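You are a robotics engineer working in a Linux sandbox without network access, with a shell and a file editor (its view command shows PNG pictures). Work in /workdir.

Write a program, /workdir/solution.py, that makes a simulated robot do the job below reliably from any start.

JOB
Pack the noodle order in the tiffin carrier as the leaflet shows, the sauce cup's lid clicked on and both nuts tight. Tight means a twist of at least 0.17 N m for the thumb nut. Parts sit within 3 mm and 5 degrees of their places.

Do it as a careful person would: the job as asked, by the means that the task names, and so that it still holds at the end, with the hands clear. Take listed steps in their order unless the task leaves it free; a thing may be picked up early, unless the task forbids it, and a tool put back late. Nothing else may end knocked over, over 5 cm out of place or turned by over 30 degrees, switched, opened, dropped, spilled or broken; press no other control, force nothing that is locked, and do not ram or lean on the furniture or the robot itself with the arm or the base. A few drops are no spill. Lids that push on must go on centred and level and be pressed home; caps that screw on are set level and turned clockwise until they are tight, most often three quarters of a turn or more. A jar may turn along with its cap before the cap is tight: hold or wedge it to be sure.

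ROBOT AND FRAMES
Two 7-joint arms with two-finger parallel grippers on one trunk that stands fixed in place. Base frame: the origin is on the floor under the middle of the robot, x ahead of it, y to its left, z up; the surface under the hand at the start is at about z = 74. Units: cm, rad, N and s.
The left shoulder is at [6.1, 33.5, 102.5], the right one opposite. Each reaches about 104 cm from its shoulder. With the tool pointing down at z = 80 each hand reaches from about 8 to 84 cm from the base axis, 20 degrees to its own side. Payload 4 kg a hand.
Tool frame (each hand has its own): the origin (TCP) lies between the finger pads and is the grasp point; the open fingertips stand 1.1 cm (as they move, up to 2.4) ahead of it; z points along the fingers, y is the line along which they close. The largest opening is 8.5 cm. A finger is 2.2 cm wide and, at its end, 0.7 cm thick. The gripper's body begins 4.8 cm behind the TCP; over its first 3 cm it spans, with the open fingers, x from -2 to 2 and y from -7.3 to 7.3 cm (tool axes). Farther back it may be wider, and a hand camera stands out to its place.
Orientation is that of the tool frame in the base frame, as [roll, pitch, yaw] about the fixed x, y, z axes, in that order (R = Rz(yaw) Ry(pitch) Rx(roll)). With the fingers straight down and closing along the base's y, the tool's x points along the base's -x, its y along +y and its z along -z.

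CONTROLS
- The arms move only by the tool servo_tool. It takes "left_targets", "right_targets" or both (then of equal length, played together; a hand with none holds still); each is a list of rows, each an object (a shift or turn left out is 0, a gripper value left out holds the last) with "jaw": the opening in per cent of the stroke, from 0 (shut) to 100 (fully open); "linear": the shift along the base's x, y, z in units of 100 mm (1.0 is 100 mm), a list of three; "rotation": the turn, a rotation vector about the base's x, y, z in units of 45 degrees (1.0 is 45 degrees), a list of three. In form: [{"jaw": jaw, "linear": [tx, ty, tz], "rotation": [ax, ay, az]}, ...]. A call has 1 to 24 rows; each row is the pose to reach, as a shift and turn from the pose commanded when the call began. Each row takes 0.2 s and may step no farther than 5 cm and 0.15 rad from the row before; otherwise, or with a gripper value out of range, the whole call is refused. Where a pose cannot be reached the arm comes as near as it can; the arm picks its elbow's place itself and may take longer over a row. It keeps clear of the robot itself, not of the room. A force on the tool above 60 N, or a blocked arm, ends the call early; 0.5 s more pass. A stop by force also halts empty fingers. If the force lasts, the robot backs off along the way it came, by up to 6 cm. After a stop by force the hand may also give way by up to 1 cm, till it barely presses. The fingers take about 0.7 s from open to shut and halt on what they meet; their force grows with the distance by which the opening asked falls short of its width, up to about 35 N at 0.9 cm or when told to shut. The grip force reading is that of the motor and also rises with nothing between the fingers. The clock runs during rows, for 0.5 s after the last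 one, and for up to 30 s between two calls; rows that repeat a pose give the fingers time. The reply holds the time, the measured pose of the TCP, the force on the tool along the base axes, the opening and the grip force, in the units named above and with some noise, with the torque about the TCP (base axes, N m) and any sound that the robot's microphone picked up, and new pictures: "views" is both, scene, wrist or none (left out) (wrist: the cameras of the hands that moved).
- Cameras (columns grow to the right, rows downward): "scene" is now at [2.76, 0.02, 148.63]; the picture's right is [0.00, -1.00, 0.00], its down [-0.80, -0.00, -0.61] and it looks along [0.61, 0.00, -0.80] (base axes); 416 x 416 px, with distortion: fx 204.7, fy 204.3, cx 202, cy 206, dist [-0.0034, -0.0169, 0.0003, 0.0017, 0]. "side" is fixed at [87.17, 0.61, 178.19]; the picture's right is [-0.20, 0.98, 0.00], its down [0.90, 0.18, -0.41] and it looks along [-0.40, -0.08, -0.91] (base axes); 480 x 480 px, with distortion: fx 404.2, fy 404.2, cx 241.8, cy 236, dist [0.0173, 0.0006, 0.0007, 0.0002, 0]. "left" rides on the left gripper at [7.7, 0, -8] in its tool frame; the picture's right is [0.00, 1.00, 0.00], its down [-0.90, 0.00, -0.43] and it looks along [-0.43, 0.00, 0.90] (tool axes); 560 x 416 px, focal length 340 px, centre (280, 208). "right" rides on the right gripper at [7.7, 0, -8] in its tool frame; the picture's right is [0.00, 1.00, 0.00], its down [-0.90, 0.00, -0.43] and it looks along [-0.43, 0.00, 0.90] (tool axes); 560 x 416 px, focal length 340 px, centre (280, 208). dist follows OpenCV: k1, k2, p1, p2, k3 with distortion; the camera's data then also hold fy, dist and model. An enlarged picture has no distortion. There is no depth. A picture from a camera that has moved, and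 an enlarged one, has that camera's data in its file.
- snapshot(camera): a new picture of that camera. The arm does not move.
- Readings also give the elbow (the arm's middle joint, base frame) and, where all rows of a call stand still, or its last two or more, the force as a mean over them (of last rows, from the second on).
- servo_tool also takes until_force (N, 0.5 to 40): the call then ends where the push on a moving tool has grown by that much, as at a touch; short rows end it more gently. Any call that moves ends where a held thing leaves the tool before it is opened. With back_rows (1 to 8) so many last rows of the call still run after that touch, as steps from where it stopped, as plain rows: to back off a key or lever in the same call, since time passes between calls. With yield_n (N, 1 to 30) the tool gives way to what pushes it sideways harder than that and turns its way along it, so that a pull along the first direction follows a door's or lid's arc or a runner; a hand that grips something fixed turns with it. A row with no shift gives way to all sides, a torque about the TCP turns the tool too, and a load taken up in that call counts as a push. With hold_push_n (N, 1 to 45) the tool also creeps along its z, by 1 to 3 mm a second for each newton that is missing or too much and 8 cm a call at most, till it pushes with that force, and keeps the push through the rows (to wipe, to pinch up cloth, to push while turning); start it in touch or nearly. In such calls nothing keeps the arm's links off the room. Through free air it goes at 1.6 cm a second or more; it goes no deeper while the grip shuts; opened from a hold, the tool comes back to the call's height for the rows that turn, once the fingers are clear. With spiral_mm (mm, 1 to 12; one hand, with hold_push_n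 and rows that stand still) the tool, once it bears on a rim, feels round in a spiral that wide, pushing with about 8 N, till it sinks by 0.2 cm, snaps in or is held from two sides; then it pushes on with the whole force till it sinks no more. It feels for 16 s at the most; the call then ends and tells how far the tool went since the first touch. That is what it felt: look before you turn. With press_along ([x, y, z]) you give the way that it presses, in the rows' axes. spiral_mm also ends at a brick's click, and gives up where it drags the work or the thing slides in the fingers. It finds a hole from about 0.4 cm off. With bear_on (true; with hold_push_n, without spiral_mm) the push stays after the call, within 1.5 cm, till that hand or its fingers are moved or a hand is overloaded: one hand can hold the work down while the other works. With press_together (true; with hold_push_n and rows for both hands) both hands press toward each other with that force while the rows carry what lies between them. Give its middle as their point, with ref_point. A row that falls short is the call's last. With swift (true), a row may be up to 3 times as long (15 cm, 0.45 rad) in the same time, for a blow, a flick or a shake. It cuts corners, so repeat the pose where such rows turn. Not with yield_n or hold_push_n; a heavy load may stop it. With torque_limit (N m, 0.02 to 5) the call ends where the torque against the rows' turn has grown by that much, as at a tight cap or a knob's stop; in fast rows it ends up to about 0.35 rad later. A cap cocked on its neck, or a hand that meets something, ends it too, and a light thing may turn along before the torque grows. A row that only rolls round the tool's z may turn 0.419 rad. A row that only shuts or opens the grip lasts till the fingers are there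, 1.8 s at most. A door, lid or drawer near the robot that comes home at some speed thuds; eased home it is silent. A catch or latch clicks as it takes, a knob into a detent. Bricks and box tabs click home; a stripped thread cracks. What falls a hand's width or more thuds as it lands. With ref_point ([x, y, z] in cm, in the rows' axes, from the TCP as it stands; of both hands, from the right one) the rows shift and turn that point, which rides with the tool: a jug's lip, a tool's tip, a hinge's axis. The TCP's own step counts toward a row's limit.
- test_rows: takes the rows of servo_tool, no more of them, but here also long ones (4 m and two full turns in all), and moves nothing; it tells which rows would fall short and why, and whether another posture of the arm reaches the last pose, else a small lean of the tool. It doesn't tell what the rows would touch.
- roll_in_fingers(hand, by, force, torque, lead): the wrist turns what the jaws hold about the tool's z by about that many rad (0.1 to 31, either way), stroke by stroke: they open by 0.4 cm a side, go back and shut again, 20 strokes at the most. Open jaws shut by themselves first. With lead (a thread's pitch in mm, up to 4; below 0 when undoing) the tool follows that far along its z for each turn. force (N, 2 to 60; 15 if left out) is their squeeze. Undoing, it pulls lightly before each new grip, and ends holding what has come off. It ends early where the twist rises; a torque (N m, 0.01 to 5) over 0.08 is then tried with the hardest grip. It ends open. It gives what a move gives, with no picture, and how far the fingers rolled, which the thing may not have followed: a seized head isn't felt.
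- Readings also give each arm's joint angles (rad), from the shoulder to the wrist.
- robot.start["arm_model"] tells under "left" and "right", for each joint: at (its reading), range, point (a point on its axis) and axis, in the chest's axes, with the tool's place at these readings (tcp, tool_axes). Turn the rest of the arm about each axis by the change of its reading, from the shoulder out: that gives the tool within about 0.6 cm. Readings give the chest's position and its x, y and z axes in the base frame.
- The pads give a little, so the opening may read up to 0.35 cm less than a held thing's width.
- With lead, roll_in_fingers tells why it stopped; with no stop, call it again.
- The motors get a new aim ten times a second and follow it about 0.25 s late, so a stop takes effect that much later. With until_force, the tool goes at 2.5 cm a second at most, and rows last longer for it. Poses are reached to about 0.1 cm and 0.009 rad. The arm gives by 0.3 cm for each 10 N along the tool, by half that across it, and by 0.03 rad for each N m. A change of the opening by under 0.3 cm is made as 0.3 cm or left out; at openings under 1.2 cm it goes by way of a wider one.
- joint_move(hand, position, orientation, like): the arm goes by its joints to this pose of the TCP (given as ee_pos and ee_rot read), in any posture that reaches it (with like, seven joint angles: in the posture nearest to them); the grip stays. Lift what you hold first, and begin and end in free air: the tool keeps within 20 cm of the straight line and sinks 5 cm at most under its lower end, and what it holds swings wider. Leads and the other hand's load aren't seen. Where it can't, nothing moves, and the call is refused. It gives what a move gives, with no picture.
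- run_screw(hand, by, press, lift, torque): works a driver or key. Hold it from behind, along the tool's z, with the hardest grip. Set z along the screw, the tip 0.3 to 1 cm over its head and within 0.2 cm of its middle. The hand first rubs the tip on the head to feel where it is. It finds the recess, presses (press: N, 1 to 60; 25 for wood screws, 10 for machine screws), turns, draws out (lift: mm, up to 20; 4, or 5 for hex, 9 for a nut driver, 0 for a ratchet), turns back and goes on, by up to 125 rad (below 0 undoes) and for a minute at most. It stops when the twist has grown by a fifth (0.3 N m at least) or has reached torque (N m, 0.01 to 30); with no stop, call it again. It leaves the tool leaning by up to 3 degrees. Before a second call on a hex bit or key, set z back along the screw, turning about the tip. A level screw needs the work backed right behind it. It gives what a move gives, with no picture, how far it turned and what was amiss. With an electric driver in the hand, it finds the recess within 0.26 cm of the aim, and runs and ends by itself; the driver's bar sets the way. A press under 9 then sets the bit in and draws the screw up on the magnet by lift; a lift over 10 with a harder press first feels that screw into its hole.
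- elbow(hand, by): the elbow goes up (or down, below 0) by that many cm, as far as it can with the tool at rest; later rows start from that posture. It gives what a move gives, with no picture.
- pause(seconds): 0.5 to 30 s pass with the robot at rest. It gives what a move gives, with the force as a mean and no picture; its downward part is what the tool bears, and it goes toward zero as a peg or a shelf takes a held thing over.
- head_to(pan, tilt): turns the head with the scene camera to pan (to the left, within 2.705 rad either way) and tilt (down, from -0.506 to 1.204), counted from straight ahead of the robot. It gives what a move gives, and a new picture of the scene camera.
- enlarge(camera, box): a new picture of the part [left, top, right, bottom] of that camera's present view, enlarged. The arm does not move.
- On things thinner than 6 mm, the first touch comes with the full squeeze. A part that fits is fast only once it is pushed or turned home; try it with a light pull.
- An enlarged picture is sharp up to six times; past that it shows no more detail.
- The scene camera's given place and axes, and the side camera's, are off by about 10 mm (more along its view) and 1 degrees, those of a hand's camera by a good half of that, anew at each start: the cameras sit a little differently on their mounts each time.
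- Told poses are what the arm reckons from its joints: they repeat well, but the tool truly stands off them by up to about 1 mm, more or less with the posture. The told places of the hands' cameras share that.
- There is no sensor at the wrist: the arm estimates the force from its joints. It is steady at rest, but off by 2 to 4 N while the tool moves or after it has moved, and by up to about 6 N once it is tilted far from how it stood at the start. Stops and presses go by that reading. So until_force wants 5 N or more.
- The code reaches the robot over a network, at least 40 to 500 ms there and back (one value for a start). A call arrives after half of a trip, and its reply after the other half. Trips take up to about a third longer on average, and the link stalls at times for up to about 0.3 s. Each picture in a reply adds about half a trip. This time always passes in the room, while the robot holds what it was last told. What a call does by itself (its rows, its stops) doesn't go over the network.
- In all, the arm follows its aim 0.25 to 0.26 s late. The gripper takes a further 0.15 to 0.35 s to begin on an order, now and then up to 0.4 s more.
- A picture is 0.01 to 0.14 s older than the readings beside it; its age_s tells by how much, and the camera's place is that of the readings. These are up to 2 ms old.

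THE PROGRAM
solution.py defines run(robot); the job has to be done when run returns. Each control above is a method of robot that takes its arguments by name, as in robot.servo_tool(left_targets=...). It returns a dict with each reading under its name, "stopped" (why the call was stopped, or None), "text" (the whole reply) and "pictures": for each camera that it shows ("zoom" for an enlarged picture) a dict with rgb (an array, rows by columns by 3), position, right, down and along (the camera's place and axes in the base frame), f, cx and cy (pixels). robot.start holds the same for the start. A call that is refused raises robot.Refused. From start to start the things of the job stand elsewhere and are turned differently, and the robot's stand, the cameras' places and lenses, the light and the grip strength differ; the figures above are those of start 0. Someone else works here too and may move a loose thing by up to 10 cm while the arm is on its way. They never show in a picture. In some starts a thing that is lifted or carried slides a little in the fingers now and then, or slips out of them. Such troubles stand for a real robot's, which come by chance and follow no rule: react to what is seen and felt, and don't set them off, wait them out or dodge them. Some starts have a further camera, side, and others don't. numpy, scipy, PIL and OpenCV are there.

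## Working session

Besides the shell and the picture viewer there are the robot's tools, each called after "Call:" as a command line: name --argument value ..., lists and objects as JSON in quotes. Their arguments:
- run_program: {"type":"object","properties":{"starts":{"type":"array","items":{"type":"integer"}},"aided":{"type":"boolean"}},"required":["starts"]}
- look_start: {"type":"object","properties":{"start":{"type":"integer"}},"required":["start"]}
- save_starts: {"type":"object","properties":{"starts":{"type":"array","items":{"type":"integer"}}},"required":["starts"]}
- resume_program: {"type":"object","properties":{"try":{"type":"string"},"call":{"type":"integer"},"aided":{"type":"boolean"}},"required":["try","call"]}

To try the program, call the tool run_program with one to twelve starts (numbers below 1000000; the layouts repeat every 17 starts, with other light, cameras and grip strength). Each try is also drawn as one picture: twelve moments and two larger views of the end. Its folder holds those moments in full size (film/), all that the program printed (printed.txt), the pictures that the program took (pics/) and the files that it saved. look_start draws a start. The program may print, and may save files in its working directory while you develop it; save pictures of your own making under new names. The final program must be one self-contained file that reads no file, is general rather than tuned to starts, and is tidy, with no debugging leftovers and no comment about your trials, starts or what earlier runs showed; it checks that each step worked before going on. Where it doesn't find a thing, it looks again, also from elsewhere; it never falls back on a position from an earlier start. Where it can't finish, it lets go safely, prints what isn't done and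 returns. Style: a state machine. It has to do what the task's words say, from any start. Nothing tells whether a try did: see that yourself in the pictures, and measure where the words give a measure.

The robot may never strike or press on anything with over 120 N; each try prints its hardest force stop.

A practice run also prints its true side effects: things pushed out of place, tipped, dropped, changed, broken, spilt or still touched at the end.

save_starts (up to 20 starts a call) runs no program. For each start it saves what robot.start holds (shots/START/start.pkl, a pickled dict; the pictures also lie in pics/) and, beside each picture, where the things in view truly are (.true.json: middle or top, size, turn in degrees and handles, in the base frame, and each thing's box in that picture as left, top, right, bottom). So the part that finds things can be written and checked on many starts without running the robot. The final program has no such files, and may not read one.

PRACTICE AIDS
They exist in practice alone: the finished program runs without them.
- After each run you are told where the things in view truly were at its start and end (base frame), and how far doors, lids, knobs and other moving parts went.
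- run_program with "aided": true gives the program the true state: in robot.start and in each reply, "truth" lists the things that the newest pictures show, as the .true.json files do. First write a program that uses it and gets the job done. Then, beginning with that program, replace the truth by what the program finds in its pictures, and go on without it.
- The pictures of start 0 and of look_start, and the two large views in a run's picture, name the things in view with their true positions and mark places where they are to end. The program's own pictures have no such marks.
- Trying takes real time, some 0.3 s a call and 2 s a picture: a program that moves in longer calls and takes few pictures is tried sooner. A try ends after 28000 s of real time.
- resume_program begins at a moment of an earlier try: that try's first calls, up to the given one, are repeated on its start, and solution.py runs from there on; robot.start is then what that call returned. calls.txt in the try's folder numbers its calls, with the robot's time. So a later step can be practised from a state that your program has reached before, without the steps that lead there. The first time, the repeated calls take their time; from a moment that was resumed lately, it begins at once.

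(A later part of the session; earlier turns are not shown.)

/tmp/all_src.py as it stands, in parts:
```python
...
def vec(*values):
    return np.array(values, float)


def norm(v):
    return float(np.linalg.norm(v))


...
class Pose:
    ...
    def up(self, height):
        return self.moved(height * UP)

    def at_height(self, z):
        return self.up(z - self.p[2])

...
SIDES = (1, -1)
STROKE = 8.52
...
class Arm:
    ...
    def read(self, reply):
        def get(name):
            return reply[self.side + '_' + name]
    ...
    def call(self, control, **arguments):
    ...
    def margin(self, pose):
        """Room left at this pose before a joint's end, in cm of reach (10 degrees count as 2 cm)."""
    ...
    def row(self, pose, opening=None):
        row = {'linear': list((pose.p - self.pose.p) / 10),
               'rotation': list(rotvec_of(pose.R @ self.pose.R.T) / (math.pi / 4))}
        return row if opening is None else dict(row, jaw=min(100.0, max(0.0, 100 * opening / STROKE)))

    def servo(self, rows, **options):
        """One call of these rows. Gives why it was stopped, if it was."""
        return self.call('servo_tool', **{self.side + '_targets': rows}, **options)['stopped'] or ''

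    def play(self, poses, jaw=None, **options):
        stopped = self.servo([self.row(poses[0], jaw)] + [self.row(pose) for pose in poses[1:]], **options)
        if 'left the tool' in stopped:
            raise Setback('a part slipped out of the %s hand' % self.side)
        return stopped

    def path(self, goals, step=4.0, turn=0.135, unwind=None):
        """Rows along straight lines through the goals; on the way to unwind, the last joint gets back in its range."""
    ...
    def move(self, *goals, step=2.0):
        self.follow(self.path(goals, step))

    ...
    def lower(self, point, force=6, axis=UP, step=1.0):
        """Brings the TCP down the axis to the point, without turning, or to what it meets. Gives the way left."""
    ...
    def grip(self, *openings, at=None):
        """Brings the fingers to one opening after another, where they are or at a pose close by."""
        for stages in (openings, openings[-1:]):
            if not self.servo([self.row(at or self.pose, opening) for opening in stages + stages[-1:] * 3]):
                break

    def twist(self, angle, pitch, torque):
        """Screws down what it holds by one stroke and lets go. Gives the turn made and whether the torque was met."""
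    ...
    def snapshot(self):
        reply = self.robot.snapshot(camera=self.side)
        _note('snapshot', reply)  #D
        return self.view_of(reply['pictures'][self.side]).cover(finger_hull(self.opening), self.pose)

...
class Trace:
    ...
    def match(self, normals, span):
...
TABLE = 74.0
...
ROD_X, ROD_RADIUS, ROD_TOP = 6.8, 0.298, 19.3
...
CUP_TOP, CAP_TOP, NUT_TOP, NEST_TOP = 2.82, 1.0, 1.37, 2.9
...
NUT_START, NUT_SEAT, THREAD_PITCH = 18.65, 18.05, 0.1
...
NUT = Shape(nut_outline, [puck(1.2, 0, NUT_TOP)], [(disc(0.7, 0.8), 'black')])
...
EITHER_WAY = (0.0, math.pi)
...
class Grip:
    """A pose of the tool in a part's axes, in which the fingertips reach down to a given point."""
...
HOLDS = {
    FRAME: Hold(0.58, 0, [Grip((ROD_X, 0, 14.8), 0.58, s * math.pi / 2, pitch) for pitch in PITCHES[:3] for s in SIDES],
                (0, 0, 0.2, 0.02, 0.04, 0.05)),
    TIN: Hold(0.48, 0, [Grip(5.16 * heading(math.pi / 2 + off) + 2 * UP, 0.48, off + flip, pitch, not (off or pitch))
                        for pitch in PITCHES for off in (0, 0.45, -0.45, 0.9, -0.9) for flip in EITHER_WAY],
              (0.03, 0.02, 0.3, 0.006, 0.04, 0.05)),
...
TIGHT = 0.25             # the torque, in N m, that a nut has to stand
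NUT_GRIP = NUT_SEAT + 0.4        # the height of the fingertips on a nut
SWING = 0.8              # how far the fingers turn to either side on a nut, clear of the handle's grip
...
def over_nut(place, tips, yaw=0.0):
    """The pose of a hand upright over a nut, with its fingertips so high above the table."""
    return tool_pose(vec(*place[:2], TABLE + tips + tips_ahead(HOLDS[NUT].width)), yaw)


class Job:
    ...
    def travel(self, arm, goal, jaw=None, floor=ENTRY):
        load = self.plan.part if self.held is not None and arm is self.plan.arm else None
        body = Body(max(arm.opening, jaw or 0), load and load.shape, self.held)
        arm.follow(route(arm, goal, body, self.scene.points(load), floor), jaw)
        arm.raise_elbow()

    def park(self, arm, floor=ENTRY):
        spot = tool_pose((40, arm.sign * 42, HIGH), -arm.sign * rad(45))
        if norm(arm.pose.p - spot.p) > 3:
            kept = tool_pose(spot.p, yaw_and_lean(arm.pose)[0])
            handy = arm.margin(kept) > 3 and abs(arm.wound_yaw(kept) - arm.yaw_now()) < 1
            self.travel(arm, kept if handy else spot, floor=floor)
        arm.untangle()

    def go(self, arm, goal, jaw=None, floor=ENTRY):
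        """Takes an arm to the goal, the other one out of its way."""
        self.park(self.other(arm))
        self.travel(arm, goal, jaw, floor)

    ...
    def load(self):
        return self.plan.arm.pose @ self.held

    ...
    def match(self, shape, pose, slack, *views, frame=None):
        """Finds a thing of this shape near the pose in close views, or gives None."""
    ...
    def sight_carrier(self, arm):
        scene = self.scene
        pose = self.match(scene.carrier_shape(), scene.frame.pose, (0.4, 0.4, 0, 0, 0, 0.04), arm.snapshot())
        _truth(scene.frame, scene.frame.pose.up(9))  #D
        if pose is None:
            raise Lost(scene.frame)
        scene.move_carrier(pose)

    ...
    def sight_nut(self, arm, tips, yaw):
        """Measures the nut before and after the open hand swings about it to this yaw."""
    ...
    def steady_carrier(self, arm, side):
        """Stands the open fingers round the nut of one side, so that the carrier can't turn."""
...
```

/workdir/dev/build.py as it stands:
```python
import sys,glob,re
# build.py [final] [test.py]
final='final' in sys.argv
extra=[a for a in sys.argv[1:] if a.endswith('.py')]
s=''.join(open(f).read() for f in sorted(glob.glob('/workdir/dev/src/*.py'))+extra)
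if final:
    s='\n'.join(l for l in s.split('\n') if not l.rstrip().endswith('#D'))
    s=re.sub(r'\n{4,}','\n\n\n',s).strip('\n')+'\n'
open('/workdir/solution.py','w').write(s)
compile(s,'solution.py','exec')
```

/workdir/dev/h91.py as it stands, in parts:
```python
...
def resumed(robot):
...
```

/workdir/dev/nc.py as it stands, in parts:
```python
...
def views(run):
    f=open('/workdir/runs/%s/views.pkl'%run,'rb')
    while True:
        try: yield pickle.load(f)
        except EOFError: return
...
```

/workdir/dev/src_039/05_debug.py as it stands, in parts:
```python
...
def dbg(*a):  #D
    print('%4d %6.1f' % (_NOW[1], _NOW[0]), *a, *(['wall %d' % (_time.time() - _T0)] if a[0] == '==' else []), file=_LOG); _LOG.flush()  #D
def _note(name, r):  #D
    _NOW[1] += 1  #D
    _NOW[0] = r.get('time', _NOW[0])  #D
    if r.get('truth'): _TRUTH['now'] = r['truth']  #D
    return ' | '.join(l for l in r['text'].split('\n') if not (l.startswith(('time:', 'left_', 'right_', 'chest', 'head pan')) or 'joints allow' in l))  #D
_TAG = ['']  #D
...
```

```bash
cd /workdir/dev; cat > tr.py <<'EOF'
import pickle,glob,sys,numpy as np
run=sys.argv[1]; lo=int(sys.argv[2])
f=open('/workdir/runs/%s/views.pkl'%run,'rb')
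while True:
    try: d=pickle.load(f)
    except EOFError: break
    if d['call']<lo: continue
    T={t['name']:t for t in d['truth'] or []}
    print(d['call'],*[('%s %s %d'%(n.split()[-1][:4],T[n]['centre'][:2],T[n]['yaw'])) for n in ('noodle nest','chilli sauce cup','tiffin frame','green tin','red tin','carrying handle') if n in T],[t['yaw'] for t in d['truth'] if t['name']=='thumb nut'])
EOF
./py tr.py 040_start91 700; sed -n '/^ 711 /,$p' ../runs/040_start91/log.txt | grep -v "match\|TRUTH" | sed 's/q467.*sw -\?[0-9]*//' | cut -c1-170
```

```text
703 nest [59.1, -2.5] 174 cup [59.1, -2.3] 100 fram [59.1, -2.6] -120 tin [59.1, -2.7] -120 tin [59.1, -2.5] 60 hand [59.1, -2.6] 60 [65.0, 22.0]
705 nest [59.1, -2.5] 174 cup [59.1, -2.3] 100 fram [59.1, -2.6] -120 tin [59.1, -2.7] -120 tin [59.1, -2.5] 60 hand [59.1, -2.6] 60 [65.0, 22.0]
717 nest [59.0, -2.6] 174 cup [59.1, -2.4] 100 fram [59.1, -2.6] -120 tin [59.0, -2.7] -120 tin [59.1, -2.5] 59 hand [59.1, -2.7] 60 [64.0, 19.0]
718 nest [59.0, -2.6] 174 cup [59.1, -2.4] 100 fram [59.1, -2.6] -120 tin [59.0, -2.7] -120 tin [59.1, -2.5] 59 hand [59.1, -2.7] 60 [64.0, 19.0]
720 nest [59.0, -2.6] 174 cup [59.1, -2.4] 100 fram [59.1, -2.6] -120 tin [59.0, -2.7] -120 tin [59.1, -2.5] 59 hand [59.1, -2.7] 60 [64.0, 19.0]
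722 nest [59.0, -2.6] 174 cup [59.1, -2.4] 100 fram [59.1, -2.6] -120 tin [59.0, -2.7] -120 tin [59.1, -2.5] 59 hand [59.1, -2.7] 60 [64.0, 19.0]
726 nest [59.0, -2.6] 174 cup [59.1, -2.4] 100 fram [59.1, -2.6] -120 tin [59.0, -2.7] -120 tin [59.1, -2.5] 59 hand [59.1, -2.7] 60 [64.0, 19.0]
728 nest [59.0, -2.6] 174 cup [59.1, -2.4] 100 fram [59.1, -2.6] -120 tin [59.0, -2.7] -120 tin [59.1, -2.5] 59 hand [59.1, -2.7] 60 [64.0, 19.0]
734 nest [59.0, -2.6] 174 cup [59.0, -2.3] 100 fram [59.1, -2.6] -120 tin [59.0, -2.7] -120 tin [59.1, -2.5] 59 hand [59.1, -2.7] 60 [66.0, 20.0]
736 nest [59.0, -2.6] 174 cup [59.0, -2.3] 100 fram [59.1, -2.6] -120 tin [59.0, -2.7] -120 tin [59.1, -2.5] 59 hand [59.1, -2.7] 60 [66.0, 20.0]
739 nest [58.6, -2.5] 174 cup [58.8, -2.3] 100 fram [59.1, -2.6] -120 tin [59.0, -2.7] -120 tin [59.1, -2.5] 59 hand [59.1, -2.7] 60 [-18.0, 21.0]
741 nest [58.6, -2.5] 174 cup [58.8, -2.3] 100 fram [59.1, -2.6] -120 tin [59.0, -2.7] -120 tin [59.1, -2.5] 59 hand [59.1, -2.7] 60 [-18.0, 21.0]
744 nest [58.1, -2.4] 174 cup [58.4, -2.2] 99 fram [59.0, -2.6] -121 tin [59.0, -2.7] -121 tin [59.0, -2.5] 59 hand [59.0, -2.7] 60 [-40.0, 22.0]
746 nest [58.1, -2.4] 174 cup [58.4, -2.2] 99 fram [59.0, -2.6] -121 tin [59.0, -2.7] -121 tin [59.0, -2.5] 59 hand [59.0, -2.7] 60 [-40.0, 22.0]
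 711 1702.5 l servo [62.54  3.41 97.33] yaw 92.8 lean [ 0.01 -0.21] F [ 0.7  0.2 -0.7] Tz -0.08 op 3.6 0.1  
 712 1703.8 r servo [55.45 -8.93 97.49] yaw 60.2 lean [ 24.79 -14.24] F [ 0.1  1.1 -2.7] Tz -0.52 op 3.28 0.1  
 713 1706.8 r servo [ 39.95 -41.97 105.99] yaw 60.1 lean [ 0.19 -0.01] F [ 0.4  2.1 -0.5] Tz -0.19 op 3.28 0.0  
 714 1710.3 l servo [ 39.88  42.   106.  ] yaw 92.9 lean [ 0.01 -0.21] F [-0.1  0.1 -1.1] Tz -0.07 op 3.6 0.1  
 715 1713.7 r servo [ 48.27 -24.57 101.32] yaw 154.2 lean [-0.24 -0.01] F [-1.2 -0.2  0.2] Tz -0.10 op 8.51 0.1  
 716 1717.0 r servo [55.75 -8.46 97.08] yaw -119.7 lean [0.03 0.29] F [-1.2  1.3  0.3] Tz -0.01 op 8.51 0.1  
 719 1720.4 r servo [55.74 -8.37 97.16] yaw -165.5 lean [ 0.09 -0.21] F [-0.8  0.9  0.2] Tz -0.15 op 3.33 0.0  
 721 1726.3 l servo [62.95  3.81 98.  ] yaw -120.7 lean [-24.83  14.63] F [-0.4  -1.97  1.05] Tz -0.09 op 3.28 0.1  
 723 1727.9 l servo [62.66  3.49 98.06] yaw -120.7 lean [-24.83  14.63] F [-0.1 -1.7  0.2] Tz -0.06 op 3.28 0.1  
 724 1730.1 l servo [62.67  3.49 94.92] yaw -120.7 lean [-24.8   14.68] F [-0.7 -0.3  0.3] Tz 0.07 op 3.28 0.1  
 725 1732.0 r servo [55.56 -8.36 94.8 ] yaw -165.5 lean [ 0.09 -0.21] F [1.1 1.1 1.3] Tz 0.05 op 3.33 0.0  
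 727 1735.9 r servo [55.6  -8.44 94.86] yaw -73.5 lean [-0.05 -0.23] F [ 0.4  2.1 -0.3] Tz -0.09 op 3.33 0.0  
 729 1738.8 r servo [55.63 -8.34 94.87] yaw -73.6 lean [-0.19  0.64] F [-0.37  2.07 -0.14] Tz -0.08 op 2.37 38.0  
 730 1750.6 r roll_ [55.62 -8.26 94.86] yaw -74.4 lean [-0.22  0.57] F [0.25 0.82 1.06] Tz -0.16 op 3.52 0.1  fingers rolled: 0.035 | strokes: 2 | stopped: the twist at t
 730 1750.6    screwed -1 0.08 2044 1 92.098
 732 1776.8 l pause [62.68  3.49 94.95] yaw -120.7 lean [-24.83  14.63] F [-0.72 -0.18  0.25] Tz 0.08 op 3.28 0.1  
 733 1776.8 WATCH (-1, 0.08) [59.  -2.6 59.  -2.3] drift [0. 0. 0. 0.] [(66.0, 92.7), (20.0, 92.7)]
 735 1778.7 r servo [55.61 -8.37 94.88] yaw -73.9 lean [-0.25  0.02] F [-0.3  0.8  0.4] Tz -0.15 op 3.2 0.1  
 737 1781.7 r servo [55.68 -8.52 94.82] yaw -73.5 lean [0.18 0.39] F [-0.28  0.88  1.16] Tz -0.13 op 2.32 38.1  
 738 1791.0 r roll_ [55.57 -8.42 94.79] yaw -162.0 lean [ 0.34 -0.01] F [ 0.86  0.26 -0.38] Tz -0.03 op 3.47 0.0  fingers rolled: 1.553 | strokes: 2
 738 1791.0    screwed -1 0.25 2133 0 92.076
 740 1794.7 r servo [55.7  -8.4  94.85] yaw -73.9 lean [ 0.06 -0.2 ] F [-0.3  0.4  0.3] Tz -0.07 op 3.2 0.1  
 742 1797.5 r servo [55.61 -8.36 94.91] yaw -73.4 lean [-0.28  0.13] F [0.48 3.2  0.49] Tz -0.07 op 2.4 37.9  
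 743 1811.7 r roll_ [55.6  -8.43 94.92] yaw -78.4 lean [0.26 0.15] F [-0.28  1.2   0.24] Tz 0.00 op 3.6 0.1  fingers rolled: 0.559 | strokes: 2 | stopped: the twist at th
 743 1811.7    screwed -1 0.25 2138 1 92.105
 745 1813.2 r servo [55.71 -8.39 94.81] yaw -73.8 lean [-0.14  0.06] F [-0.8  0.9 -0.9] Tz -0.05 op 3.33 0.0  
 747 1816.1 r servo [55.54 -8.42 94.83] yaw -73.9 lean [-0.14  0.06] F [-0.68  0.61  0.49] Tz -0.14 op 2.27 38.1  
 748 1828.1 r roll_ [55.51 -8.39 94.84] yaw -78.1 lean [0.1  0.64] F [-0.44  1.85 -0.43] Tz -0.04 op 3.47 0.0  fingers rolled: 0.035 | strokes: 2 | stopped: the twist at 
 748 1828.1    screwed -1 0.25 2142 2 92.065
 749 1829.5 r servo [55.53 -8.41 97.38] yaw -78.0 lean [0.1  0.64] F [-1.2  1.2  0.2] Tz -0.28 op 3.47 0.0  
 750 1830.8 l servo [62.67  3.54 97.4 ] yaw -120.2 lean [-24.86  14.35] F [-1.1 -1.9 -0.5] Tz -0.03 op 3.28 0.1  
 751 1834.3 l servo [ 39.92  42.   106.1 ] yaw -120.5 lean [-0.01 -0.02] F [-0.3 -0.9 -0.4] Tz -0.09 op 3.28 0.0  
 753 1860.4 l pause [ 39.94  41.97 106.09] yaw -120.5 lean [-0.01 -0.02] F [-0.37 -0.89 -0.45] Tz -0.10 op 3.28 0.0  
 754 1860.4 WATCH end [57.6 -2.3 58.  -2.2] drift [0. 0. 0. 0.] [(-43.0, 92.7), (23.0, 92.7)]
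```

```bash
cd /workdir/dev; cat > /tmp/t.py <<'EOF'
import glob,re,numpy as np
D={'031_start43':2.4,'031_start48':2.6,'031_start49':2.5,'031_start46':.4,'030_start47':.6,'039_start91':1.7}
out=[]
for run in sorted(glob.glob('/workdir/runs/03[0169]_*')):
    L=open(run+'/log.txt').read().split('\n'); k=[i for i,l in enumerate(L) if '== TIGHTEN' in l]
    if not k: continue
    g={'l':[],'r':[]}
    for l in L[k[0]:]:
        m=re.match(r'\s*\d+\s+[\d.]+ ([lr]) (servo|roll_).* F \[(.*?)\] Tz \S+ op (\S+) (\S+)',l)
        if m and 2.1<float(m[4])<2.6 and float(m[5])>10: g[m[1]].append(float(m[5]))
    y=[l for l in L if 'TRUTH tiffin frame' in l]
    n=run.split('/')[-1]
    out.append((np.median(g['l']+g['r']),n,D.get(n,''),y[-1].split('frame')[1][:28] if y else ''))
for o in sorted(out): print('%.0f'%o[0],*o[1:])
EOF
./py /tmp/t.py
```

```text
21 039_start87   [65.3, -7.2, 83.6] -77.0 0 
21 031_start46 0.4  [62.5, -6.6, 83.6] 89.0 0 [
22 030_start40   [60.9, -0.9, 83.6] -124.0 0
23 031_start35   [62.1, -5.4, 83.6] -94.0 0 
24 031_start39   [62.6, -6.5, 83.6] -92.0 0 
24 031_start48 2.6  [61.4, -7.6, 83.6] -107.0 0
24 030_start38   [57.9, -1.2, 83.6] 88.0 0 [
27 036_start65   [61.3, -7.4, 83.6] -99.0 0 
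29 036_start61   [61.7, -5.2, 83.6] -91.0 0 
30 030_start7   [58.7, -1.4, 83.6] 85.0 0 [
31 030_start47 0.6  [57.7, -9.6, 83.6] 83.0 0 [
32 039_start88   [58.2, -3.2, 83.6] -106.0 0
32 039_start92   [58.3, -1.6, 83.6] 88.0 0 [
34 030_start50   [61.1, 4.7, 83.6] -113.0 0 
35 039_start90   [62.7, -6.5, 83.6] -95.0 0 
36 036_start55   [57.7, -0.6, 83.6] 90.0 0 [
36 036_start67   [63.3, 5.6, 83.6] -92.0 0 [
36 039_start93   [57.0, 4.4, 83.6] 106.0 0 [
37 031_start42   [56.6, 4.8, 83.6] 107.0 0 [
37 036_start58   [58.6, -1.5, 83.6] 87.0 0 [
38 039_start86   [61.9, -5.2, 83.6] -95.0 0 
38 039_start91 1.7  [59.0, -2.6, 83.6] -121.0 0
38 039_start89   [57.7, -0.7, 83.6] 91.0 0 [
38 031_start44   [62.6, -4.3, 83.6] -76.0 0 
38 031_start49 2.5  [58.0, -1.4, 83.6] 84.0 0 [
39 031_start43 2.4  [60.1, 1.7, 83.6] 107.0 0 [
40 031_start37   [58.1, -2.9, 83.6] -104.0 0
42 036_start66   [57.7, -1.6, 83.6] 87.0 0 [
42 031_start36   [65.4, -6.9, 83.6] -73.0 0 
42 036_start57   [59.0, -2.7, 83.6] -120.0 0
43 030_start34   [59.3, 0.7, 83.6] 110.0 0 [
44 031_start51   [58.6, 0.0, 83.6] -90.0 0 [
```

```bash
cd /workdir; ls -la --time-style=full-iso runs/040_start91 | head -20; ls -la --time-style=full-iso runs/040_start91/pics | sed -n '4,5p;$p'; python3 - <<'EOF'
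import pickle
f=open('/workdir/runs/040_start91/views.pkl','rb'); d=pickle.load(f); print([t for t in d['truth'] if t['name'] in ('tiffin frame','thumb nut')])
EOF
```

```text
total 13624
drwxr-xr-x   4 agent agent     4096 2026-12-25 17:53:32.915912362 +0000 .
drwxr-xr-x 117 agent agent     4096 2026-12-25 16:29:48.463700439 +0000 ..
-rw-r--r--   1 agent agent    16902 1970-01-01 00:00:00.000000000 +0000 calls.txt
drwxr-xr-x   2 agent agent     4096 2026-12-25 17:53:32.851912359 +0000 film
-rw-r--r--   1 agent agent  1023098 1970-01-01 00:00:00.000000000 +0000 film.png
-rw-r--r--   1 agent agent    19362 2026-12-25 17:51:29.335907150 +0000 log.txt
drwxr-xr-x   2 agent agent     4096 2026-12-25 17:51:29.329927805 +0000 pics
-rw-r--r--   1 agent agent        0 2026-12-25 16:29:48.960416830 +0000 printed.txt
-rw-r--r--   1 agent agent   118412 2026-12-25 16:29:48.468605428 +0000 solution.py
-rw-r--r--   1 agent agent 12741293 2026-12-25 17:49:06.671901132 +0000 views.pkl
-rw-r--r-- 1 agent agent    197 1970-01-01 00:00:00.000000000 +0000 690_left.json
-rw-r--r-- 1 agent agent 356815 1970-01-01 00:00:00.000000000 +0000 690_left.png
-rw-r--r-- 1 agent agent 267367 1970-01-01 00:00:00.000000000 +0000 816_scene.png
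[{'name': 'tiffin frame', 'centre': [59.1, -2.6, 83.6], 'size': [16.2, 11.2, 19.3], 'yaw': -120.0, 'tilt': 0, 'foot_top_z': [74.0, 93.3]}, {'name': 'thumb nut', 'centre': [55.7, -8.5, 92.7], 'size': [2.4, 2.3, 1.4], 'yaw': 68.0, 'tilt': 0, 'foot_top_z': [92.0, 93.4]}, {'name': 'thumb nut', 'centre': [62.5, 3.2, 92.8], 'size': [2.4, 2.3, 1.4], 'yaw': 119.0, 'tilt': 0, 'foot_top_z': [92.1, 93.5]}]
```

```bash
cd /workdir/dev; cat > e2.py <<'EOF'

def _rel(J, tag):
    r = J.arms[0].robot.snapshot(camera='scene'); _note('snapshot', r)
    T = {t['name']: t for t in r['truth']}
    dbg('WATCH', tag, *[(T[n]['centre'], T[n]['yaw'], T[n]['tilt']) for n in ('noodle nest', 'chilli sauce cup', 'tiffin frame')], T['tiffin frame']['foot_top_z'], [t['yaw'] for t in r['truth'] if t['name'] == 'thumb nut'])

def _hold(self, arm, side, mode):
    if mode == 'none': return
    if mode in ('fork', 'grip'):
        self.steady_carrier(arm, side)
        if mode == 'grip': arm.grip(2.8, 2.4, 0)
        return
    frame, rod = self.scene.frame.pose, self.scene.rod(side)
    top = self.scene.nuts[side < 0].pose.p[2] + NUT_TOP - TABLE
    touch = frame @ Grip((rod * ROD_X, 0, top), 0, math.pi * (rod > 0), -0.5).pose
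    self.travel(arm, touch.up(2), 0)
    arm.lower(touch.up(-0.5).p, 5, step=0.3)
    arm.servo([arm.row(arm.pose)] * 8, hold_push_n=15, bear_on=True, press_along=[0, 0, -1])

def _turn(self, side, stages):
    self.step = step = self.steps[-2 if side > 0 else -1]; scene, nut = self.scene, step.part
    _TAG[0] = 'TIGHTEN'
    turner, holder = self.arms[::step.side]
    hold, place = HOLDS[NUT], self.place().p
    across = max((scene.frame.pose.yaw + flip for flip in EITHER_WAY),
                 key=lambda yaw: min(turner.margin(over_nut(place, 19, yaw + s * SWING)) for s in SIDES))
    self.go(turner, over_nut(place, 20.7, across), STROKE)
    self.sight_carrier(turner)
    nut.pose = self.place().at_height(nut.pose.p[2])
    self.sight_nut(turner, 20.7, across - SWING)
    for mode, strokes in stages:
        _hold(self, holder, -side, mode)
        turner.lower(over_nut(nut.pose.p, NUT_GRIP).p)
        _rel(self, (side, mode))
        for way in strokes:
            self.sight_nut(turner, NUT_GRIP, across + way * SWING)
            turner.grip(hold.width + 0.4, hold.width, 0, at=over_nut(nut.pose.p, NUT_GRIP, across + way * SWING))
            if way < 0:
                turner.play(turner.path([over_nut(nut.pose.p, NUT_GRIP, across + SWING)]))
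                _rel(self, 'undone'); turner.grip(hold.narrow); continue
            try: turn, firm = turner.twist(2 * SWING - 0.05, THREAD_PITCH, TIGHT)
            except Setback: turn, firm = 0, True
            _rel(self, (side, mode, '%.0f' % math.degrees(turn), firm))
        if mode == 'grip': holder.grip(hold.narrow)
        if mode != 'none': holder.move(holder.pose.up(2.5))
    turner.move(turner.pose.up(2.5))
    self.park(holder)

def run(robot):
    J = resumed(robot)
    _turn(J, 1, [('fork', [1] * 6)])
    _turn(J, -1, [('press', [1, 1, 1]), ('grip', [-1, 1, 1]), ('fork', [-1, 1, 1]), ('none', [-1, 1])])
EOF
cd ..; python3 dev/build.py dev/h91.py dev/e2.py
```

```text
(no output)
```

Call:
resume_program --try "039_start91" --call 625 --aided true

```text
start 91: the program crashed; ended at 1364 s after 13 calls; force stops 0; side effects: none; picture: runs/041_start91/film.png
truly, at the start (base frame, cm): tiffin frame middle [59.1, -2.6, 83.6], turned -119.0 degrees; green tin middle [46.3, 25.5, 76.6], turned -96.0 degrees; yellow tin middle [63.0, -23.8, 76.6], turned -90.0 degrees; red tin middle [61.7, 17.3, 76.6], turned -88.0 degrees; meatball skewer middle [38.2, 3.1, 75.8], turned 125.0 degrees; noodle nest middle [44.0, -11.3, 76.2], turned 171.0 degrees; chilli sauce cup middle [47.0, -40.0, 75.4], turned 97.0 degrees; tiffin lid middle [47.2, -22.7, 75.2], turned 19.0 degrees; carrying handle middle [66.2, 31.0, 77.5], turned -21.0 degrees; cup lid middle [55.7, -37.0, 74.5], turned -155.0 degrees; thumb nut middle [78.8, -37.8, 74.7], turned 171.0 degrees; thumb nut middle [65.0, -37.8, 74.7], turned 68.0 degrees; serving board middle [43.7, -2.7, 74.4], turned -88.0 degrees; leaflet middle [82.7, -5.1, 87.3], turned -96.0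 degrees
truly, at the end (base frame, cm): tiffin frame middle [59.1, -2.6, 83.6], turned -120.0 degrees; green tin middle [59.1, -2.7, 77.4], turned -120.0 degrees; yellow tin middle [59.2, -2.6, 82.2], turned -121.0 degrees; red tin middle [59.1, -2.5, 87.0], turned 60.0 degrees; tiffin lid middle [59.1, -2.5, 90.2], turned 19.0 degrees; carrying handle middle [59.1, -2.7, 93.4], turned 60.0 degrees; thumb nut middle [55.7, -8.5, 92.7], turned 68.0 degrees; thumb nut middle [62.5, 3.2, 92.8], turned 119.0 degrees; leaflet middle [82.7, -5.1, 87.3], turned -96.0 degrees; serving board middle [43.7, -2.7, 74.4], turned -88.0 degrees
Traceback (most recent call last):
  File "solution.py", line 2293, in run
    _turn(J, 1, [('fork', [1] * 6)])
    ~~~~~^^^^^^^^^^^^^^^^^^^^^^^^^^^
  File "solution.py", line 2276, in _turn
    _rel(self, (side, mode))
    ~~~~^^^^^^^^^^^^^^^^^^^^
  File "solution.py", line 2247, in _rel
    dbg('WATCH', tag, *[(T[n]['centre'], T[n]['yaw'], T[n]['tilt']) for n in ('noodle nest', 'chilli sauce cup', 'tiffin frame')], T['tiffin frame']['foot_top_z'], [t['yaw'] for t in r['truth'] if t['name'] == 'thumb nut'])
                         ~^^^
KeyError: 'noodle nest'
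```

```bash
cd /workdir; grep "WATCH" runs/041_start91/log.txt | cut -c1-200
```

```text
(no output)
```

```bash
cd /workdir/dev; ./py - <<'EOF'
s=open('e2.py').read()
s=s.replace("snapshot(camera='scene')","snapshot(camera='left' if J.step.side > 0 else 'right')")
s=s.replace("for n in ('noodle nest', 'chilli sauce cup', 'tiffin frame')], T['tiffin frame']['foot_top_z'],","for n in ('noodle nest', 'chilli sauce cup', 'tiffin frame') if n in T],")
open('e2.py','w').write(s)
EOF
cd ..; python3 dev/build.py dev/h91.py dev/e2.py
```

```text
(no output)
```

Call:
resume_program --try "039_start91" --call 625 --aided true

```text
start 91: the program ran to its end; ended at 1686 s after 156 calls; force stops 0; side effects: none; picture: runs/042_start91/film.png
truly, at the start (base frame, cm): tiffin frame middle [59.1, -2.6, 83.6], turned -119.0 degrees; green tin middle [46.3, 25.5, 76.6], turned -96.0 degrees; yellow tin middle [63.0, -23.8, 76.6], turned -90.0 degrees; red tin middle [61.7, 17.3, 76.6], turned -88.0 degrees; meatball skewer middle [38.2, 3.1, 75.8], turned 125.0 degrees; noodle nest middle [44.0, -11.3, 76.2], turned 171.0 degrees; chilli sauce cup middle [47.0, -40.0, 75.4], turned 97.0 degrees; tiffin lid middle [47.2, -22.7, 75.2], turned 19.0 degrees; carrying handle middle [66.2, 31.0, 77.5], turned -21.0 degrees; cup lid middle [55.7, -37.0, 74.5], turned -155.0 degrees; thumb nut middle [78.8, -37.8, 74.7], turned 171.0 degrees; thumb nut middle [65.0, -37.8, 74.7], turned 68.0 degrees; serving board middle [43.7, -2.7, 74.4], turned -88.0 degrees; leaflet middle [82.7, -5.1, 87.3], turned -96.0 degrees
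truly, at the end (base frame, cm): tiffin frame middle [59.1, -2.7, 83.6], turned -120.0 degrees; green tin middle [59.0, -2.7, 77.4], turned -120.0 degrees; yellow tin middle [59.1, -2.6, 82.2], turned -121.0 degrees; red tin middle [59.1, -2.5, 87.0], turned 59.0 degrees; tiffin lid middle [59.1, -2.5, 90.2], turned 19.0 degrees; carrying handle middle [59.1, -2.7, 93.4], turned 60.0 degrees; thumb nut middle [55.7, -8.5, 92.7], turned -53.0 degrees; thumb nut middle [62.5, 3.2, 92.7], turned 45.0 degrees; serving board middle [43.7, -2.7, 74.4], turned -88.0 degrees; leaflet middle [82.7, -5.1, 87.3], turned -96.0 degrees; noodle tray middle [57.0, 66.5, 74.9], turned -90.0 degrees
```

```bash
cd /workdir; grep "WATCH" runs/042_start91/log.txt | cut -c1-200
```

```text
 638 1363.3 WATCH (1, 'fork') ([59.1, -2.6, 83.6], -120.0, 0) [68.0, 119.0]
 644 1377.9 WATCH (1, 'fork', '89', False) ([59.1, -2.6, 83.6], -120.0, 0) [68.0, 30.0]
 650 1392.5 WATCH (1, 'fork', '89', False) ([59.1, -2.6, 83.6], -120.0, 0) [68.0, -58.0]
 656 1406.7 WATCH (1, 'fork', '89', False) ([59.1, -2.6, 83.6], -120.0, 0) [68.0, -147.0]
 662 1421.0 WATCH (1, 'fork', '89', False) ([59.1, -2.6, 83.6], -120.0, 0) [68.0, 124.0]
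 668 1435.3 WATCH (1, 'fork', '89', False) ([59.1, -2.6, 83.6], -120.0, 0) [68.0, 47.0]
 674 1454.4 WATCH (1, 'fork', '4', True) ([59.1, -2.6, 83.6], -120.0, 0) [69.0, 35.0]
 690 1487.6 WATCH (-1, 'press') ([59.1, -2.6, 83.6], -120.0, 0) [58.0, 38.0]
 696 1502.8 WATCH (-1, 'press', '89', False) ([59.1, -2.6, 83.6], -120.0, 0) [-29.0, 40.0]
 702 1521.9 WATCH (-1, 'press', '7', True) ([59.1, -2.6, 83.6], -120.0, 0) [-43.0, 41.0]
 708 1539.3 WATCH (-1, 'press', '5', True) ([59.1, -2.6, 83.6], -120.0, 0) [-44.0, 41.0]
 717 1551.2 WATCH (-1, 'grip') ([59.1, -2.6, 83.6], -120.0, 0) [-44.0, 41.0]
 723 1561.7 WATCH undone ([59.1, -2.6, 83.6], -120.0, 0) [47.0, 41.0]
 730 1576.9 WATCH (-1, 'grip', '89', False) ([59.1, -2.6, 83.6], -121.0, 0) [-42.0, 41.0]
 736 1596.2 WATCH (-1, 'grip', '8', True) ([59.1, -2.6, 83.6], -120.0, 0) [-47.0, 41.0]
 744 1605.9 WATCH (-1, 'fork') ([59.1, -2.6, 83.6], -120.0, 0) [-47.0, 41.0]
 750 1616.6 WATCH undone ([59.1, -2.7, 83.6], -120.0, 0) [35.0, 41.0]
 757 1632.6 WATCH (-1, 'fork', '89', False) ([59.1, -2.7, 83.6], -120.0, 0) [-53.0, 43.0]
 763 1652.2 WATCH (-1, 'fork', '17', True) ([59.1, -2.7, 83.6], -120.0, 0) [-56.0, 43.0]
 766 1655.1 WATCH (-1, 'none') ([59.1, -2.7, 83.6], -120.0, 0) [-56.0, 43.0]
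 772 1665.5 WATCH undone ([59.1, -2.7, 83.6], -120.0, 0) [34.0, 43.0]
 779 1680.8 WATCH (-1, 'none', '88', False) ([59.1, -2.7, 83.6], -120.0, 0) [-53.0, 45.0]
```

```bash
cd /workdir/dev; cat > /tmp/t.py <<'EOF'
import pickle,glob,sys,re,numpy as np
for run in sorted(glob.glob('/workdir/runs/03[169]_*')):
    try: f=open(run+'/views.pkl','rb')
    except: continue
    rows=[]
    while True:
        try: d=pickle.load(f)
        except EOFError: break
        if not d['tag'].startswith('TIGHTEN'): continue
        T={t['name']:t for t in d['truth'] or []}
        if all(n in T for n in ('noodle nest','chilli sauce cup','tiffin frame','green tin','red tin','yellow tin','tiffin lid','carrying handle')): rows.append(T)
    if not rows: continue
    rel=lambda T,n:np.array(T[n]['centre'][:2])-T['tiffin frame']['centre'][:2]
    dr=max(np.linalg.norm(rel(rows[-1],n)-rel(rows[0],n)) for n in ('noodle nest','chilli sauce cup'))
    y=np.radians(rows[-1]['tiffin frame']['yaw']); R=np.array([[np.cos(y),np.sin(y)],[-np.sin(y),np.cos(y)]])
    k=len(rows); late=rows[int(k*.7):]
    m=lambda n:'%5.2f %5.2f'%tuple(R@np.mean([rel(T,n) for T in late],0))
    log=open(run+'/log.txt').read()
    print(run[-11:],'%.1f'%dr,'dyaw',rows[int(k*.7)]['tiffin frame']['yaw']-rows[0]['tiffin frame']['yaw'],rows[-1]['tiffin frame']['yaw']-rows[int(k*.7)]['tiffin frame']['yaw'],'slips',log.count('slipped'),'|',' |'.join(m(n) for n in ('green tin','yellow tin','red tin','tiffin lid','carrying handle')),'| z',rows[-1]['carrying handle']['foot_top_z'],'dir %5.1f %5.1f'%tuple(R@(rel(rows[-1],'noodle nest')-rel(rows[0],'noodle nest'))) if dr>.3 else '')
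EOF
./py /tmp/t.py
```

```text
031_start35 0.0 dyaw 0.0 -1.0 slips 0 |  0.10  0.01 |-0.00  0.06 | 0.10  0.04 | 0.09  0.04 | 0.09  0.03 | z [89.9, 96.9] 
031_start36 0.1 dyaw 0.0 0.0 slips 1 | -0.01 -0.02 | 0.00  0.05 | 0.02  0.07 |-0.02  0.08 |-0.01  0.04 | z [89.8, 97.0] 
031_start37 0.1 dyaw 1.0 -1.0 slips 0 |  0.01  0.08 |-0.09  0.05 | 0.02  0.05 | 0.01  0.08 | 0.09  0.16 | z [90.0, 97.0] 
031_start39 0.1 dyaw -1.0 -1.0 slips 2 |  0.04  0.00 |-0.08 -0.01 | 0.09 -0.01 | 0.02 -0.09 | 0.10  0.05 | z [90.0, 97.0] 
031_start42 0.0 dyaw 0.0 0.0 slips 0 |  0.00  0.00 | 0.00  0.00 |-0.02 -0.10 |-0.02 -0.10 |-0.05 -0.04 | z [89.9, 97.0] 
031_start43 2.4 dyaw 0.0 -1.0 slips 2 |  0.02  0.06 |-0.01 -0.02 |-0.03  0.01 | 0.02  0.04 |-0.04 -0.01 | z [89.8, 97.0] dir   2.2  -0.9
031_start44 0.1 dyaw -1.0 0.0 slips 0 |  0.02  0.10 | 0.02  0.10 | 0.02  0.10 | 0.04  0.19 | 0.10  0.08 | z [89.9, 96.9] 
031_start46 0.4 dyaw -1.0 0.0 slips 0 |  0.08 -0.10 |-0.00 -0.00 |-0.04 -0.10 |-0.12 -0.10 | 0.07 -0.03 | z [89.9, 96.9] dir   0.1  -0.4
031_start48 2.6 dyaw 0.0 -6.0 slips 0 | -0.02  0.10 |-0.04 -0.03 | 0.07 -0.04 | 0.10 -0.09 | 0.09 -0.07 | z [89.8, 97.0] dir  -2.3   1.2
031_start49 2.5 dyaw 0.0 -4.0 slips 0 | -0.06 -0.05 |-0.09 -0.03 |-0.04 -0.01 |-0.05 -0.01 |-0.13 -0.00 | z [89.8, 97.0] dir   2.2  -1.1
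031_start51 0.0 dyaw -1.0 -2.0 slips 0 |  0.10 -0.08 | 0.01 -0.00 | 0.00  0.00 |-0.02 -0.09 | 0.00 -0.06 | z [89.9, 96.9] 
036_start55 0.1 dyaw 1.0 -1.0 slips 0 | -0.10 -0.03 | 0.07 -0.09 |-0.10 -0.09 |-0.01 -0.00 |-0.08 -0.10 | z [89.9, 96.9] 
036_start57 0.0 dyaw -1.0 0.0 slips 0 |  0.08  0.05 |-0.09 -0.05 | 0.03  0.02 |-0.05  0.09 |-0.05  0.09 | z [89.9, 96.9] 
036_start58 0.1 dyaw -1.0 0.0 slips 0 |  0.00  0.00 | 0.00  0.00 |-0.00 -0.10 |-0.03 -0.20 |-0.10 -0.01 | z [89.9, 96.9] 
036_start61 0.1 dyaw -1.0 0.0 slips 1 |  0.07  0.02 |-0.06  0.01 |-0.03 -0.07 |-0.05 -0.08 | 0.05 -0.07 | z [89.9, 96.9] 
036_start65 0.1 dyaw 0.0 0.0 slips 0 | -0.10 -0.02 |-0.04  0.05 |-0.04  0.09 |-0.03  0.20 |-0.04  0.01 | z [89.9, 96.9] 
036_start66 0.1 dyaw 1.0 -2.0 slips 1 |  0.00 -0.10 | 0.00 -0.10 | 0.00 -0.10 | 0.10 -0.05 |-0.09 -0.00 | z [89.9, 96.9] 
036_start67 0.1 dyaw -1.0 -1.0 slips 1 | -0.03  0.10 | 0.02  0.01 | 0.02  0.00 | 0.02  0.10 | 0.02  0.01 | z [89.9, 96.9] 
039_start86 0.1 dyaw -1.0 0.0 slips 3 |  0.00 -0.02 | 0.00  0.00 | 0.09 -0.07 |-0.01 -0.10 | 0.08  0.01 | z [89.9, 96.9] 
039_start87 0.1 dyaw 0.0 -2.0 slips 0 | -0.05  0.01 |-0.05  0.01 | 0.00  0.00 | 0.05  0.02 |-0.10  0.03 | z [89.8, 97.0] 
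039_start88 0.1 dyaw -1.0 -1.0 slips 0 | -0.12 -0.04 |-0.02  0.06 | 0.08  0.09 | 0.04  0.11 |-0.03 -0.01 | z [89.9, 96.9] 
039_start89 0.1 dyaw 0.0 0.0 slips 0 |  0.00  0.00 | 0.10 -0.09 | 0.00  0.00 |-0.00 -0.02 | 0.04 -0.00 | z [89.9, 96.9] 
039_start90 0.2 dyaw -1.0 -1.0 slips 0 |  0.10  0.01 | 0.00  0.00 |-0.01  0.10 | 0.09  0.11 | 0.09 -0.09 | z [89.9, 96.9] 
039_start91 1.7 dyaw -1.0 -1.0 slips 1 |  0.09  0.05 |-0.06  0.07 |-0.09 -0.05 |-0.09 -0.05 | 0.09  0.05 | z [89.9, 96.9] dir   0.6  -1.6
039_start92 0.1 dyaw -1.0 0.0 slips 1 | -0.01 -0.00 | 0.10  0.00 | 0.00  0.00 | 0.10  0.00 |-0.10 -0.00 | z [89.9, 96.9] 
039_start93 0.1 dyaw -1.0 0.0 slips 0 |  0.06 -0.02 | 0.09  0.08 |-0.04  0.01 |-0.04 -0.02 |-0.06 -0.09 | z [90.0, 97.0] 
```

```bash
cd /workdir/dev; ./py - <<'EOF'
s=open('e2.py').read()
a=s.index('def _rel'); b=s.index('def _hold')
s=s[:a]+'''_LAST = [None]
def _rel(J, tag):
    r = J.arms[0].robot.snapshot(camera='left' if J.step.side > 0 else 'right'); _note('snapshot', r)
    T = {t['name']: t for t in r['truth']}
    dbg('WATCH', tag, *[(T[n]['centre'][:2], T[n]['yaw'], T[n]['tilt']) for n in ('noodle nest', 'chilli sauce cup', 'tiffin frame') if n in T], T['tiffin frame']['foot_top_z'] if 'tiffin frame' in T else '', [t['yaw'] for t in r['truth'] if t['name'] == 'thumb nut'])
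    if 'noodle nest' not in T:
        if _LAST[0] is None: raise SystemExit
        return 0
    p = vec(*T['noodle nest']['centre']); before, _LAST[0] = _LAST[0], p
    return 0 if before is None else norm(p - before)

'''+s[b:]
a=s.index('        for way in strokes:'); b=s.index("        if mode == 'grip': holder.grip(hold.narrow)")
s=s[:a]+'''        for kind in strokes:
            way = -1 if kind == 'u' else 1
            self.sight_nut(turner, NUT_GRIP, across + way * SWING)
            at = over_nut(nut.pose.p, NUT_GRIP, across + way * SWING)
            turner.grip(hold.width + 0.4, hold.width, 2.0 if kind == 's' else 0, at=at)
            if way < 0:
                turner.play(turner.path([over_nut(nut.pose.p, NUT_GRIP, across + SWING)]))
                _rel(self, 'undone'); turner.grip(hold.narrow); continue
            if kind in 'dos':
                if kind == 'd':
                    turner.call('pause', seconds=6); _rel(self, 'gripped 6 s')
                turner.play(turner.path([over_nut(nut.pose.p, NUT_GRIP, across - SWING)], turn=0.08), torque_limit=0.3)
                moved = _rel(self, (mode, 'own', kind))
                if kind == 'd':
                    turner.call('pause', seconds=6); moved += _rel(self, 'held 6 s')
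                turner.grip(hold.narrow)
            else:
                try: turn, firm = turner.twist(2 * SWING - 0.05, THREAD_PITCH, TIGHT)
                except Setback: turn, firm = 0, True
                moved = _rel(self, (side, mode, '%.0f' % math.degrees(turn), firm))
            if moved > 0.25 and side < 0: break
'''+s[b:]
a=s.index('def run(robot)')
s=s[:a]+'''def run(robot):
    J = resumed(robot)
    _turn(J, 1, [('fork', 'bbbbbbb')])
    _turn(J, -1, [('press', 'bbbubb'), ('grip', 'ubb'), ('fork', 'uoo'), ('fork', 'ubb'), ('fork', 'udd'), ('none', 'ubb')])
'''
s=s.replace("        _hold(self, holder, -side, mode)\n","        try: _hold(self, holder, -side, mode)\n        except Setback as e: dbg('WATCH hold', e)\n")
open('e3.py','w').write(s)
EOF
cd ..; python3 dev/build.py dev/h91.py dev/e3.py; sed -n '/^ 675 /,/^ 702 /p' runs/042_start91/log.txt | grep -v "match\|TRUTH" | sed 's/q467.*sw -\?[0-9]*//' | cut -c1-260 | tail -14
```

```text
 685 1479.3 l servo [62.91  3.86 98.08] yaw -120.2 lean [-24.77  14.51] F [-0.8 -0.8  0.9] Tz -0.02 op 0.0 28.5  
 686 1482.1 l servo [62.83  3.92 96.  ] yaw -120.3 lean [-24.8   14.45] F [-0.7 -0.7  1. ] Tz 0.06 op 0.0 28.5  stopped in row 10 (left hand): TOUCH
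 687 1483.4 l servo [62.86  3.89 96.  ] yaw -120.3 lean [-24.8   14.45] F [-0.6 -0.4  1.5] Tz 0.06 op 0.0 28.4  stopped in row 3 (left hand): TOUCH
 688 1485.8 l servo [62.88  3.89 95.99] yaw -120.4 lean [-25.1   14.17] F [-3.1   1.3  12.95] Tz 0.01 op 0.0 28.3  
 689 1487.6 r servo [55.63 -8.42 94.81] yaw -165.6 lean [-0.14 -0.27] F [0.  1.7 1.1] Tz -0.04 op 3.23 0.2  
 690 1487.6 WATCH (-1, 'press') ([59.1, -2.6, 83.6], -120.0, 0) [58.0, 38.0]
 692 1491.9 r servo [55.63 -8.42 94.9 ] yaw -74.1 lean [-0.09 -0.12] F [1.6 0.9 0.4] Tz -0.12 op 3.28 0.1  
 694 1494.9 r servo [55.72 -8.42 94.86] yaw -74.2 lean [-0.14  0.06] F [-1.11  0.98  2.42] Tz -0.12 op 2.4 37.4  
 695 1502.8 r roll_ [55.8  -8.43 94.83] yaw -162.8 lean [0.04 0.19] F [-0.72  0.93 -0.73] Tz -0.14 op 3.55 0.0  fingers rolled: 1.553 | strokes: 2
 696 1502.8 WATCH (-1, 'press', '89', False) ([59.1, -2.6, 83.6], -120.0, 0) [-29.0, 40.0]
 698 1506.9 r servo [55.64 -8.43 94.82] yaw -74.0 lean [-0.09 -0.12] F [ 0.   1.6 -0.8] Tz -0.17 op 3.28 0.1  
 700 1509.8 r servo [55.72 -8.45 94.84] yaw -74.1 lean [-0.05  0.38] F [0.71 1.87 0.01] Tz -0.30 op 2.37 37.8  
 701 1521.9 r roll_ [55.64 -8.43 94.87] yaw -80.7 lean [-0.01  0.03] F [-0.09  1.21  0.67] Tz -0.28 op 3.6 0.0  fingers rolled: 0.035 | strokes: 2 | stopped: the twist at the wrist rose to the torque asked for
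 702 1521.9 WATCH (-1, 'press', '7', True) ([59.1, -2.6, 83.6], -120.0, 0) [-43.0, 41.0]
```

Call:
resume_program --try "039_start91" --call 624 --aided true

```text
start 91: the program ran to its end; ended at 1894 s after 245 calls; force stops 0; side effects: none; picture: runs/043_start91/film.png
truly, at the start (base frame, cm): tiffin frame middle [59.1, -2.6, 83.6], turned -119.0 degrees; green tin middle [46.3, 25.5, 76.6], turned -96.0 degrees; yellow tin middle [63.0, -23.8, 76.6], turned -90.0 degrees; red tin middle [61.7, 17.3, 76.6], turned -88.0 degrees; meatball skewer middle [38.2, 3.1, 75.8], turned 125.0 degrees; noodle nest middle [44.0, -11.3, 76.2], turned 171.0 degrees; chilli sauce cup middle [47.0, -40.0, 75.4], turned 97.0 degrees; tiffin lid middle [47.2, -22.7, 75.2], turned 19.0 degrees; carrying handle middle [66.2, 31.0, 77.5], turned -21.0 degrees; cup lid middle [55.7, -37.0, 74.5], turned -155.0 degrees; thumb nut middle [78.8, -37.8, 74.7], turned 171.0 degrees; thumb nut middle [65.0, -37.8, 74.7], turned 68.0 degrees; serving board middle [43.7, -2.7, 74.4], turned -88.0 degrees; leaflet middle [82.7, -5.1, 87.3], turned -96.0 degrees
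truly, at the end (base frame, cm): tiffin frame middle [58.8, -2.7, 83.6], turned -126.0 degrees; green tin middle [58.8, -2.7, 77.4], turned -126.0 degrees; yellow tin middle [58.9, -2.6, 82.2], turned -127.0 degrees; red tin middle [58.9, -2.5, 87.0], turned 53.0 degrees; meatball skewer middle [58.5, -2.7, 76.8], turned -125.0 degrees; noodle nest middle [56.5, -1.8, 81.7], turned 167.0 degrees; chilli sauce cup middle [56.9, -1.3, 86.5], turned 93.0 degrees; tiffin lid middle [58.9, -2.6, 90.2], turned 12.0 degrees; carrying handle middle [58.9, -2.7, 93.4], turned 53.0 degrees; cup lid middle [56.9, -1.3, 87.8], turned -163.0 degrees; thumb nut middle [54.8, -8.1, 92.7], turned -50.0 degrees; thumb nut middle [62.9, 2.8, 92.7], turned 20.0 degrees; serving board middle [43.7, -2.7, 74.4], turned -88.0 degrees; leaflet middle [82.7, -5.1, 87.3], turned -96.0 degrees; noodle tray middle [57.0, 66.5, 74.9], turned -90.0 degrees
```

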